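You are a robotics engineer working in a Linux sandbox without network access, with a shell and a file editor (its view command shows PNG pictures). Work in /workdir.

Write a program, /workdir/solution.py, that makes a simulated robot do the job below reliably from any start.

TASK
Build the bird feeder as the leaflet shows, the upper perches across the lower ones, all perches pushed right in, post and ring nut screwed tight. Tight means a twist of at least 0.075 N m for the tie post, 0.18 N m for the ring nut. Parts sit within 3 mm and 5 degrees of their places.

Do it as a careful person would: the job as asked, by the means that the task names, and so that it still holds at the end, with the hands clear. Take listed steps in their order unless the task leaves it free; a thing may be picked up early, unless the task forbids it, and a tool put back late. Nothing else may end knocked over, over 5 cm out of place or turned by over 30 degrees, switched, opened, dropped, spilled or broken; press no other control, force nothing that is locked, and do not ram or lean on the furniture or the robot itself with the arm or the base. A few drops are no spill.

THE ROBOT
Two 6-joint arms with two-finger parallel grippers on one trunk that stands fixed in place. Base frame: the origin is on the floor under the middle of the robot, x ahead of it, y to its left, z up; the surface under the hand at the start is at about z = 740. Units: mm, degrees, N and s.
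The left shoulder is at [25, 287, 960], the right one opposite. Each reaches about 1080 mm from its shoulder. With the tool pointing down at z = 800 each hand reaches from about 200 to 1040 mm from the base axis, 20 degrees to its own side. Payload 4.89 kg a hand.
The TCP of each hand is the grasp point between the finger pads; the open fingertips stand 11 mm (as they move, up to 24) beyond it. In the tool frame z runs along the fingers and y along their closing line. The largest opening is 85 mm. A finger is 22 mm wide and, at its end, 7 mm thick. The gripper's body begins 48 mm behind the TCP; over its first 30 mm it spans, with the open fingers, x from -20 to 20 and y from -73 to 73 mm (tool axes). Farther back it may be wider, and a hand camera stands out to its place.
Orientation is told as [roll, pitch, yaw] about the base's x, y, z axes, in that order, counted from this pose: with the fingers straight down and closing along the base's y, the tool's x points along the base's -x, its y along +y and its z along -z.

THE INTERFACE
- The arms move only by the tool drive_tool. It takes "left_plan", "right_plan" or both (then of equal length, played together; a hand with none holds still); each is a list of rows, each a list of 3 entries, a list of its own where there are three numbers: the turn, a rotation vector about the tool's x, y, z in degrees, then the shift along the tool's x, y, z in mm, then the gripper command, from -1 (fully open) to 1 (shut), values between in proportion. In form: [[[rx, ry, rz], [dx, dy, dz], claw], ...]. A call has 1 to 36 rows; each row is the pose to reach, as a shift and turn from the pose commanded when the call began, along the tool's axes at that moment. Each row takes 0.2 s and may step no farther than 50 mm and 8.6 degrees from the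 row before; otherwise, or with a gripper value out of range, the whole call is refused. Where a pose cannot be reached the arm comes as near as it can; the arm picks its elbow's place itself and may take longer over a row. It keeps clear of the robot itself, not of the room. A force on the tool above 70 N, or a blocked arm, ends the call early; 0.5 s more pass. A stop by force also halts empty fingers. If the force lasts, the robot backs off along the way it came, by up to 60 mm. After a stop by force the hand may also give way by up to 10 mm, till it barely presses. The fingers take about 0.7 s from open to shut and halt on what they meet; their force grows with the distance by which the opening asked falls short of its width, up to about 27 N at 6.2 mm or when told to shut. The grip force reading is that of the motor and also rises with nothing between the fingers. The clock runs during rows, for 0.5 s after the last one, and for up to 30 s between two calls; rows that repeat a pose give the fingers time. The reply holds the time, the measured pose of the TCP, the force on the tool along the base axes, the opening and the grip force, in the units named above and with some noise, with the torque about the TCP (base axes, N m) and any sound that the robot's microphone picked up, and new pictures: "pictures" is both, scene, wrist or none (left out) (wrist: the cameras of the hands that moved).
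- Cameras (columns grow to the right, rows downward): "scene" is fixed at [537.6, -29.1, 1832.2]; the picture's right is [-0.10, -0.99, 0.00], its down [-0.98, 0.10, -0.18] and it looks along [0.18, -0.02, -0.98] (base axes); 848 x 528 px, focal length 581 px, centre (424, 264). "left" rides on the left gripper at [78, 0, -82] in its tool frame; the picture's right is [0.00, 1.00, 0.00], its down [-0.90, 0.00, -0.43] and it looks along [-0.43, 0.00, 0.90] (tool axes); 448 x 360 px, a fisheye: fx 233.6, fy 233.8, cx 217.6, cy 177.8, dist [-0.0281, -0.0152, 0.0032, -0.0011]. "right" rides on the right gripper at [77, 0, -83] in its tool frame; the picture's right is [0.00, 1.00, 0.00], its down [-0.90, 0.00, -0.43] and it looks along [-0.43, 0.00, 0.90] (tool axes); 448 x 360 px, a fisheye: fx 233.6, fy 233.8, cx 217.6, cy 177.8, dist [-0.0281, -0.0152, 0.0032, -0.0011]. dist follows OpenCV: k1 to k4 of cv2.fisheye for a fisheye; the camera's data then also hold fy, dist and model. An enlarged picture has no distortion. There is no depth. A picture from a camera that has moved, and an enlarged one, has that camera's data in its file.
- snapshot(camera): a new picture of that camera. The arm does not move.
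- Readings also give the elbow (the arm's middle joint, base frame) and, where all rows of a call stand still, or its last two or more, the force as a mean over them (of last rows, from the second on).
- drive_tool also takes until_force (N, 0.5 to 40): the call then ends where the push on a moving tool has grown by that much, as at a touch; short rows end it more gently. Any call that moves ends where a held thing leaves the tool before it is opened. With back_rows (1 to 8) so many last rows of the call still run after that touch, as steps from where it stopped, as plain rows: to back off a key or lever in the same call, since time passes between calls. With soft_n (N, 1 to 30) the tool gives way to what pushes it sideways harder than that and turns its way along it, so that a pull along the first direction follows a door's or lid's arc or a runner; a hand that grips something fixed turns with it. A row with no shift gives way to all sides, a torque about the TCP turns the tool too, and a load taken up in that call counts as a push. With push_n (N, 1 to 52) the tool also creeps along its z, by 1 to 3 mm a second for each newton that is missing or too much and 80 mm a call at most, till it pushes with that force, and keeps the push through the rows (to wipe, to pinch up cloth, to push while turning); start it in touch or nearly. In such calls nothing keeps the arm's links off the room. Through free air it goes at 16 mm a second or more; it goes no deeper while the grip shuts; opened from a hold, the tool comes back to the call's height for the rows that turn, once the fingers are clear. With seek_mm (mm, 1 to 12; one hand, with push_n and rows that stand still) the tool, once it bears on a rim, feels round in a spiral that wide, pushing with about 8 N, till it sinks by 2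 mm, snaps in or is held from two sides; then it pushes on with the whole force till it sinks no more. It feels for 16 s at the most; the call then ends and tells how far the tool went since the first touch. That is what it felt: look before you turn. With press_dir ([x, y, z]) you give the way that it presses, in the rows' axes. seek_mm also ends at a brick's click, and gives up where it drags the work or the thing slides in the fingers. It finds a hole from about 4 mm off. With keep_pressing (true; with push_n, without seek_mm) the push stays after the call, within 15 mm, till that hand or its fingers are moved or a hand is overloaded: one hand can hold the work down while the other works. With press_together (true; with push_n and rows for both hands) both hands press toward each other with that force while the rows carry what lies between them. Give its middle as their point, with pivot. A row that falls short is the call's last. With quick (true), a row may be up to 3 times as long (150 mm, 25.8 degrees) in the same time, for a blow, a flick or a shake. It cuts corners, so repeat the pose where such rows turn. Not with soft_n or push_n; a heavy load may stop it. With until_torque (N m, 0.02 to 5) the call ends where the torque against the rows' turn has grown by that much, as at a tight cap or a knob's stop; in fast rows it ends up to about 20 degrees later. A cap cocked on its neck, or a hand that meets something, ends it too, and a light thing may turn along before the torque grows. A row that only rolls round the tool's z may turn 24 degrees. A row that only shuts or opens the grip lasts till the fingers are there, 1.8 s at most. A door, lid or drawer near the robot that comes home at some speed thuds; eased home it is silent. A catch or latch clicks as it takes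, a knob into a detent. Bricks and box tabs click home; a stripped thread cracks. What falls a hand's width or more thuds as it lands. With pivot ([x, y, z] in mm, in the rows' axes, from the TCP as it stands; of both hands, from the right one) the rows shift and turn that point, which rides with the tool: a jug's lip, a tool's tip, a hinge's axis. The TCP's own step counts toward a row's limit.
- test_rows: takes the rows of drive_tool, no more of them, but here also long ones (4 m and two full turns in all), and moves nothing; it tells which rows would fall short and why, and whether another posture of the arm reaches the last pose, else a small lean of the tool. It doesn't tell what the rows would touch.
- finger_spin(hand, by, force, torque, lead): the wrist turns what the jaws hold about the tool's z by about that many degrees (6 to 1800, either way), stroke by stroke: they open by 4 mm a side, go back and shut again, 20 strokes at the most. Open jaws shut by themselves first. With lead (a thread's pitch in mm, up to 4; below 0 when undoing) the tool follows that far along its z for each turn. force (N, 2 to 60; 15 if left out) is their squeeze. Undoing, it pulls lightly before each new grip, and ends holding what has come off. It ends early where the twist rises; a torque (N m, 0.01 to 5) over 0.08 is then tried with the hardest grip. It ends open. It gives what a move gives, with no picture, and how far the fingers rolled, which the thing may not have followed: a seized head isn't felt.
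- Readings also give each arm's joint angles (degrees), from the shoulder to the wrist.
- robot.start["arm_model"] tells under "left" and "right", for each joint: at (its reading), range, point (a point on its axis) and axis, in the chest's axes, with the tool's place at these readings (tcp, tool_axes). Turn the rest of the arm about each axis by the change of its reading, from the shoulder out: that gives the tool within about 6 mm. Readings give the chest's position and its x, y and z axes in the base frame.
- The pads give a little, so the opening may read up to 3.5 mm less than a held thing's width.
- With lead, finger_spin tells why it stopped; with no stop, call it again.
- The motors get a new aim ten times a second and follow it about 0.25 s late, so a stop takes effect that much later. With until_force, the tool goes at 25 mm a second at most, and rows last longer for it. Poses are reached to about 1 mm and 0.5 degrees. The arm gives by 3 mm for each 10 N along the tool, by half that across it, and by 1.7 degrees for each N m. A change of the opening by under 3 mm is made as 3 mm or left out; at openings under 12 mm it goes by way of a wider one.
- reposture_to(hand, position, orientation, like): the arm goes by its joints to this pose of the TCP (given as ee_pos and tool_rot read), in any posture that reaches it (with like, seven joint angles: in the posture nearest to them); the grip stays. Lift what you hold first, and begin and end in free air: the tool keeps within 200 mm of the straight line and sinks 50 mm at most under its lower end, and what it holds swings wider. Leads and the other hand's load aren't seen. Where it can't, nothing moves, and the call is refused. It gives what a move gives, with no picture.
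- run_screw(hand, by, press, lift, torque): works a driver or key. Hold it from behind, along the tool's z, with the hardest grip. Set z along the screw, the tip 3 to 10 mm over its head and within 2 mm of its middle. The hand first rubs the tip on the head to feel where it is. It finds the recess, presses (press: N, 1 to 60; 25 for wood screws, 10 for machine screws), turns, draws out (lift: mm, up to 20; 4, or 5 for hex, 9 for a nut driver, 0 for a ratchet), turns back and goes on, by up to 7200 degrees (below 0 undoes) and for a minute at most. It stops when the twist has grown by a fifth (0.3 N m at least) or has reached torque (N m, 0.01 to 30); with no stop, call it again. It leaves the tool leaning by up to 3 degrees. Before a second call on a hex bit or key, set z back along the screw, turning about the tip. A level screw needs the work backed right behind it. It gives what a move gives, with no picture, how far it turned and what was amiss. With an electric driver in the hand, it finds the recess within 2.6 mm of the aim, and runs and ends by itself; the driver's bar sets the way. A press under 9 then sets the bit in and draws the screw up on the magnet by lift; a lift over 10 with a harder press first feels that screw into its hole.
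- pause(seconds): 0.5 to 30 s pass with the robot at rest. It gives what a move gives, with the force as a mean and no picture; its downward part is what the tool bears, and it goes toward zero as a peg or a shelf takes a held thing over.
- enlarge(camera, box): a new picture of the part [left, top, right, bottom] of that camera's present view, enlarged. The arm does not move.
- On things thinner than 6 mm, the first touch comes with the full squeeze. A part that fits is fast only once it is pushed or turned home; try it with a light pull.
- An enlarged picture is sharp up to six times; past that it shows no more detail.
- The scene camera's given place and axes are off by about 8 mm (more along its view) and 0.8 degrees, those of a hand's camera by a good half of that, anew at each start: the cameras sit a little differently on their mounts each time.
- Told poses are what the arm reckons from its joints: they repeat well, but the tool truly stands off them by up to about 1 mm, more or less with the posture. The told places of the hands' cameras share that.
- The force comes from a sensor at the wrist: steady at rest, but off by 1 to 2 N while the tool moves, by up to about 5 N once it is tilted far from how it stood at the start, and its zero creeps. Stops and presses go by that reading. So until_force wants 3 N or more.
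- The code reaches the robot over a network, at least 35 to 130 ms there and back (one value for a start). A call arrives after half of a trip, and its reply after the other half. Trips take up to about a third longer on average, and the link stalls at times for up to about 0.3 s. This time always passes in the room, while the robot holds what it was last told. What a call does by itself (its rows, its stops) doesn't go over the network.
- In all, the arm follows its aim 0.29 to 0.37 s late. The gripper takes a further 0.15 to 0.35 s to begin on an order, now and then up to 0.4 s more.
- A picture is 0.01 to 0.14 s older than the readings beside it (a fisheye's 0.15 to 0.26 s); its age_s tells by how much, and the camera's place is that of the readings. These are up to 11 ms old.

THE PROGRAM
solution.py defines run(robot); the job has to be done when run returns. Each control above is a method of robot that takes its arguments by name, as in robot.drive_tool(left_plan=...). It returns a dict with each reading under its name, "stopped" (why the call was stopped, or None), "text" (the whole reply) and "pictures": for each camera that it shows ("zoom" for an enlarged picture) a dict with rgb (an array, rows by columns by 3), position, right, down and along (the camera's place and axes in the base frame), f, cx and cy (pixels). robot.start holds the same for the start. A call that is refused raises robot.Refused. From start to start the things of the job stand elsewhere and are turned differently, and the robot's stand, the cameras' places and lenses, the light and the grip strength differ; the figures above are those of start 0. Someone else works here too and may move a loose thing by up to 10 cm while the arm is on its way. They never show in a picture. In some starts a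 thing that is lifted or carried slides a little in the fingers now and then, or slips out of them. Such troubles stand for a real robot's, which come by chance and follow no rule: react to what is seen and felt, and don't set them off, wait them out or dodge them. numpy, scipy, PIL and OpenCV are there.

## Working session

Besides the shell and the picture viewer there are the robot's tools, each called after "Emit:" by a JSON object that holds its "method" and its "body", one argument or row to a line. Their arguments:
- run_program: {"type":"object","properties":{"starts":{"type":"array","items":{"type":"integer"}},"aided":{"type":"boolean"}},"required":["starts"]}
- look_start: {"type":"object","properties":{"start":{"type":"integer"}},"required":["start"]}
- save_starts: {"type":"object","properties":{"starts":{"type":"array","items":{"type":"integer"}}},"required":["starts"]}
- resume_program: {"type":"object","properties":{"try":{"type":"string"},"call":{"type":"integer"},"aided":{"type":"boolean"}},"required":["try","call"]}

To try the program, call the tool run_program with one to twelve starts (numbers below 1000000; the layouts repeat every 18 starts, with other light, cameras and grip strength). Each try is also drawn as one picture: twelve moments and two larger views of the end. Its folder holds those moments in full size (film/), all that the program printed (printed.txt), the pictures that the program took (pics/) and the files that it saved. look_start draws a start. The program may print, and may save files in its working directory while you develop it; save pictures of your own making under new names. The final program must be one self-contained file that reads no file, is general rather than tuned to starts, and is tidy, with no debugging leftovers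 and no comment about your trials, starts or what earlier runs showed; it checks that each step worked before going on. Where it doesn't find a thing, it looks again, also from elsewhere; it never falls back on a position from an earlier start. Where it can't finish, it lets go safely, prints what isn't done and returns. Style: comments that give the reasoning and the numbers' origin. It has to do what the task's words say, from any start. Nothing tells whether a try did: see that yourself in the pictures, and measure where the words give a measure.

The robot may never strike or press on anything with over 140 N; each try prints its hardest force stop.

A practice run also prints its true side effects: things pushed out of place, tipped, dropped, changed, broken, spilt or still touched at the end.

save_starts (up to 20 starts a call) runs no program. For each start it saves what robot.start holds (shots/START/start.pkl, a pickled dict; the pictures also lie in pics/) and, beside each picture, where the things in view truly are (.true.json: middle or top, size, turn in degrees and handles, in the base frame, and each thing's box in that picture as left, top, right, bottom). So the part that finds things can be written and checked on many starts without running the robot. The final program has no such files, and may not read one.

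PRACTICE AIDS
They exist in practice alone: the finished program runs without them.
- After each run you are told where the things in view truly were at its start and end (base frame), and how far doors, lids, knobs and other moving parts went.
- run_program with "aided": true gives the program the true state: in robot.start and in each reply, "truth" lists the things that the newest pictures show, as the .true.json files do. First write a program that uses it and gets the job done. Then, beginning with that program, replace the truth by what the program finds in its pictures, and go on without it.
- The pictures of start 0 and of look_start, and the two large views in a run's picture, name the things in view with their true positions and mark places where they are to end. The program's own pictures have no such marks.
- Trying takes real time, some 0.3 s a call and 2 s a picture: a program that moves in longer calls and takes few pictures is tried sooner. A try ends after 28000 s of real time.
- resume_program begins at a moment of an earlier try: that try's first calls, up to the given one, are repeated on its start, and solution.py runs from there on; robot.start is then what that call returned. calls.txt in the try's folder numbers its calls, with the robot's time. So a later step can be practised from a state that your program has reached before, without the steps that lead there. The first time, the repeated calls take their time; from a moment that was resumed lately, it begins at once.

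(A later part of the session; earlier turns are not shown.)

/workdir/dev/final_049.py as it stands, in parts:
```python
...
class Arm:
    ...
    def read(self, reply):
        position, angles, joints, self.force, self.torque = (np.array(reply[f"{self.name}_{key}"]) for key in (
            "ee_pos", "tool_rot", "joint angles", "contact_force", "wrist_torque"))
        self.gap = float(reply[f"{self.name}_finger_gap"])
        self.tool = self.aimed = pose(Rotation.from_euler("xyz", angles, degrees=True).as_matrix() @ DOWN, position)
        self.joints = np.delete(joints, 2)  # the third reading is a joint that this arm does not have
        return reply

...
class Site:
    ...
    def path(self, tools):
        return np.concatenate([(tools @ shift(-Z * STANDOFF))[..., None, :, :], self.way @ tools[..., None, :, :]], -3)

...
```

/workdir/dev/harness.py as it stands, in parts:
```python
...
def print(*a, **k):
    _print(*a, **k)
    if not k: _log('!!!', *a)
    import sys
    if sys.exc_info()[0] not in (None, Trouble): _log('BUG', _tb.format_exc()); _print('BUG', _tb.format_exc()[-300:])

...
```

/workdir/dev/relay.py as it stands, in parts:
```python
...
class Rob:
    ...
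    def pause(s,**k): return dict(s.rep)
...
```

View /workdir/pics/t.png

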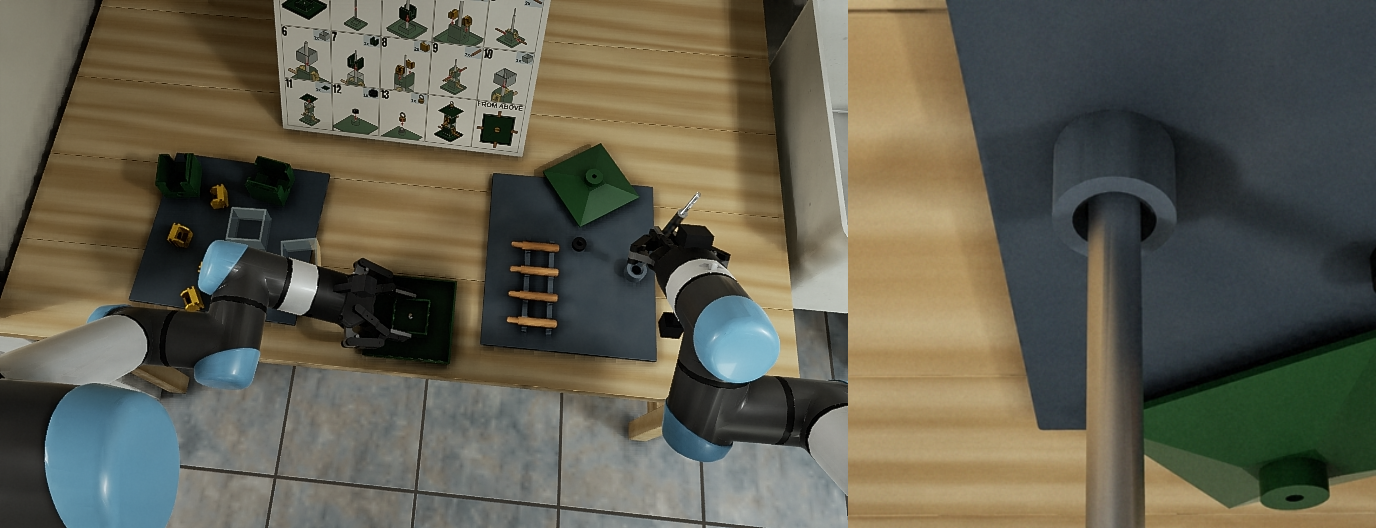

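```bash
cd /workdir; cat > solution.py <<'EOF'
def run(robot):
    s=robot.start
    print(s["stopped"], [s[k] for k in ("right_ee_pos","right_tool_rot")])
    for k in range(6):
        robot.enlarge(camera="scene",box=[540,290,680,420])
        r=robot.pause(seconds=2 if k<4 else 15); print(r["time_s"],[l for l in r["text"].splitlines() if "heard" in l])
EOF
```

```text
(no output)
```

Emit:
{"method": "resume_program", "body": {
  "try": "050_start228",
  "call": 154,
  "aided": true
}}

```text
start 228: the program ran to its end; ended at 242 s after 12 calls; force stops 0; side effects: bf dish is still touched; picture: runs/053_start228/film.png
truly, at the start (base frame, mm): seed dish middle [762.0, 73.0, 754.0], turned -84.0 degrees; port collar middle [855.0, 471.0, 781.0], turned -173.0 degrees; feeding port middle [831.0, 406.0, 763.0], turned 105.0 degrees; perch middle [670.0, -118.0, 762.0], turned -90.0 degrees; feeding port middle [651.0, 410.0, 763.0], turned 120.0 degrees; perch middle [712.0, -118.0, 762.0], turned -90.0 degrees; seed tube middle [777.0, 342.0, 769.0], turned -179.0 degrees; port collar middle [860.0, 319.0, 781.0], turned -101.0 degrees; feeding port middle [756.0, 452.0, 763.0], turned -98.0 degrees; perch middle [754.0, -118.0, 762.0], turned -90.0 degrees; feeding port middle [706.0, 390.0, 763.0], turned 1.0 degrees; perch middle [796.0, -118.0, 762.0], turned -90.0 degrees; seed tube middle [732.0, 249.0, 769.0], turned 11.0 degrees; feeder roof middle [919.0, -206.0, 767.0], turned -146.0 degrees; rain washer middle [810.0, -190.0, 753.0], turned 65.0 degrees; tie post middle [770.0, -278.0, 866.0], turned -90.0 degrees
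truly, at the end (base frame, mm): seed dish middle [660.0, 68.0, 754.0], turned -90.0 degrees; port collar middle [855.0, 471.0, 781.0], turned -173.0 degrees; feeding port middle [831.0, 406.0, 763.0], turned 105.0 degrees; perch middle [670.0, -118.0, 762.0], turned -90.0 degrees; feeding port middle [651.0, 410.0, 763.0], turned 120.0 degrees; perch middle [712.0, -118.0, 762.0], turned -90.0 degrees; seed tube middle [777.0, 342.0, 769.0], turned -179.0 degrees; port collar middle [860.0, 319.0, 781.0], turned -101.0 degrees; feeding port middle [756.0, 452.0, 763.0], turned -98.0 degrees; perch middle [754.0, -118.0, 762.0], turned -90.0 degrees; feeding port middle [706.0, 390.0, 763.0], turned 1.0 degrees; perch middle [796.0, -118.0, 762.0], turned -90.0 degrees; seed tube middle [732.0, 249.0, 769.0], turned 11.0 degrees; feeder roof middle [919.0, -206.0, 767.0], turned -146.0 degrees; rain washer middle [810.0, -190.0, 753.0], turned 65.0 degrees; tie post middle [770.0, -278.0, 866.0], turned -90.0 degrees
None [[714.5, -277.0, 906.8], [0.0, -45.7, 0.2]]
202.3 []
205.1 []
207.9 []
210.7 []
226.4 []
242.2 []
```

```bash
cd /workdir; cp dev/final_049.py solution.py; d=$(ls -d runs/* | tail -1); echo $d; python3 - <<EOF
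import cv2,numpy as np,glob,os
fs=sorted(glob.glob('$d/pics/*_zoom.png'),key=lambda f:int(os.path.basename(f).split('_')[0]))[-6:]
a=cv2.imread('runs/050_start228/pics/000_scene.png')[290:420,540:680]
ims=[cv2.resize(x,(320,297),interpolation=cv2.INTER_CUBIC) for x in [a]+[cv2.imread(f) for f in fs]]; ims.append(ims[0]*0)
cv2.imwrite('pics/t.png',np.vstack([np.hstack(ims[:4]),np.hstack(ims[4:8])]))
EOF
```

```text
runs/053_start228
```

View /workdir/pics/t.png

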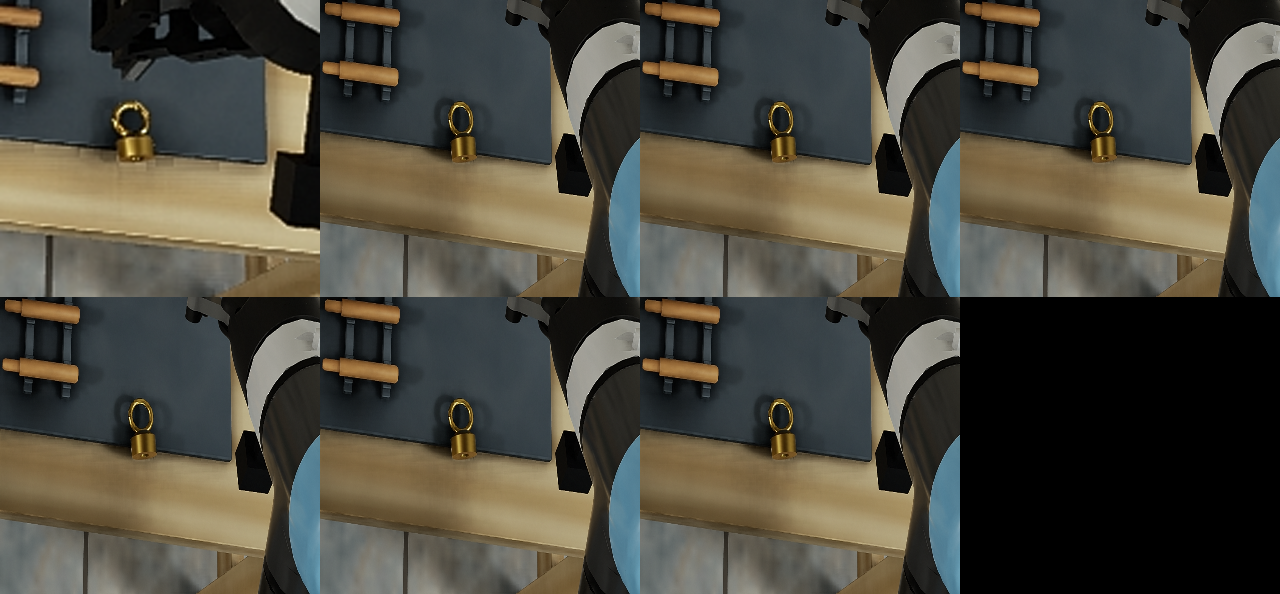

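```bash
cd /workdir; md5sum solution.py dev/final_049.py runs/049_start223/solution.py runs/050_start232/solution.py; python3 -c "import ast;ast.parse(open('solution.py').read());print('parses')"; grep -n "^import\|^from" solution.py; grep -n -i "open(\|pickle\|truth\|imwrite\|debug\|TODO\|earlier run\|start [0-9]" solution.py; grep -n "print(" solution.py
```

```text
fa6696cc7f52bc81fee6f3d28dc9600c  solution.py
fa6696cc7f52bc81fee6f3d28dc9600c  dev/final_049.py
fa6696cc7f52bc81fee6f3d28dc9600c  runs/049_start223/solution.py
fa6696cc7f52bc81fee6f3d28dc9600c  runs/050_start232/solution.py
parses
12:import itertools
13:import re
14:from functools import cached_property, lru_cache, partial
16:import cv2
17:import numpy as np
18:from scipy.optimize import least_squares
19:from scipy.sparse.csgraph import dijkstra
20:from scipy.spatial import ConvexHull, cKDTree
21:from scipy.spatial.transform import Rotation
2407:                print(f"{name}: {trouble}")
2421:        print(f"clearing the hands: {trouble}")
2423:    print("Not done: " + ", ".join(left) if left else "The feeder is built.")
```

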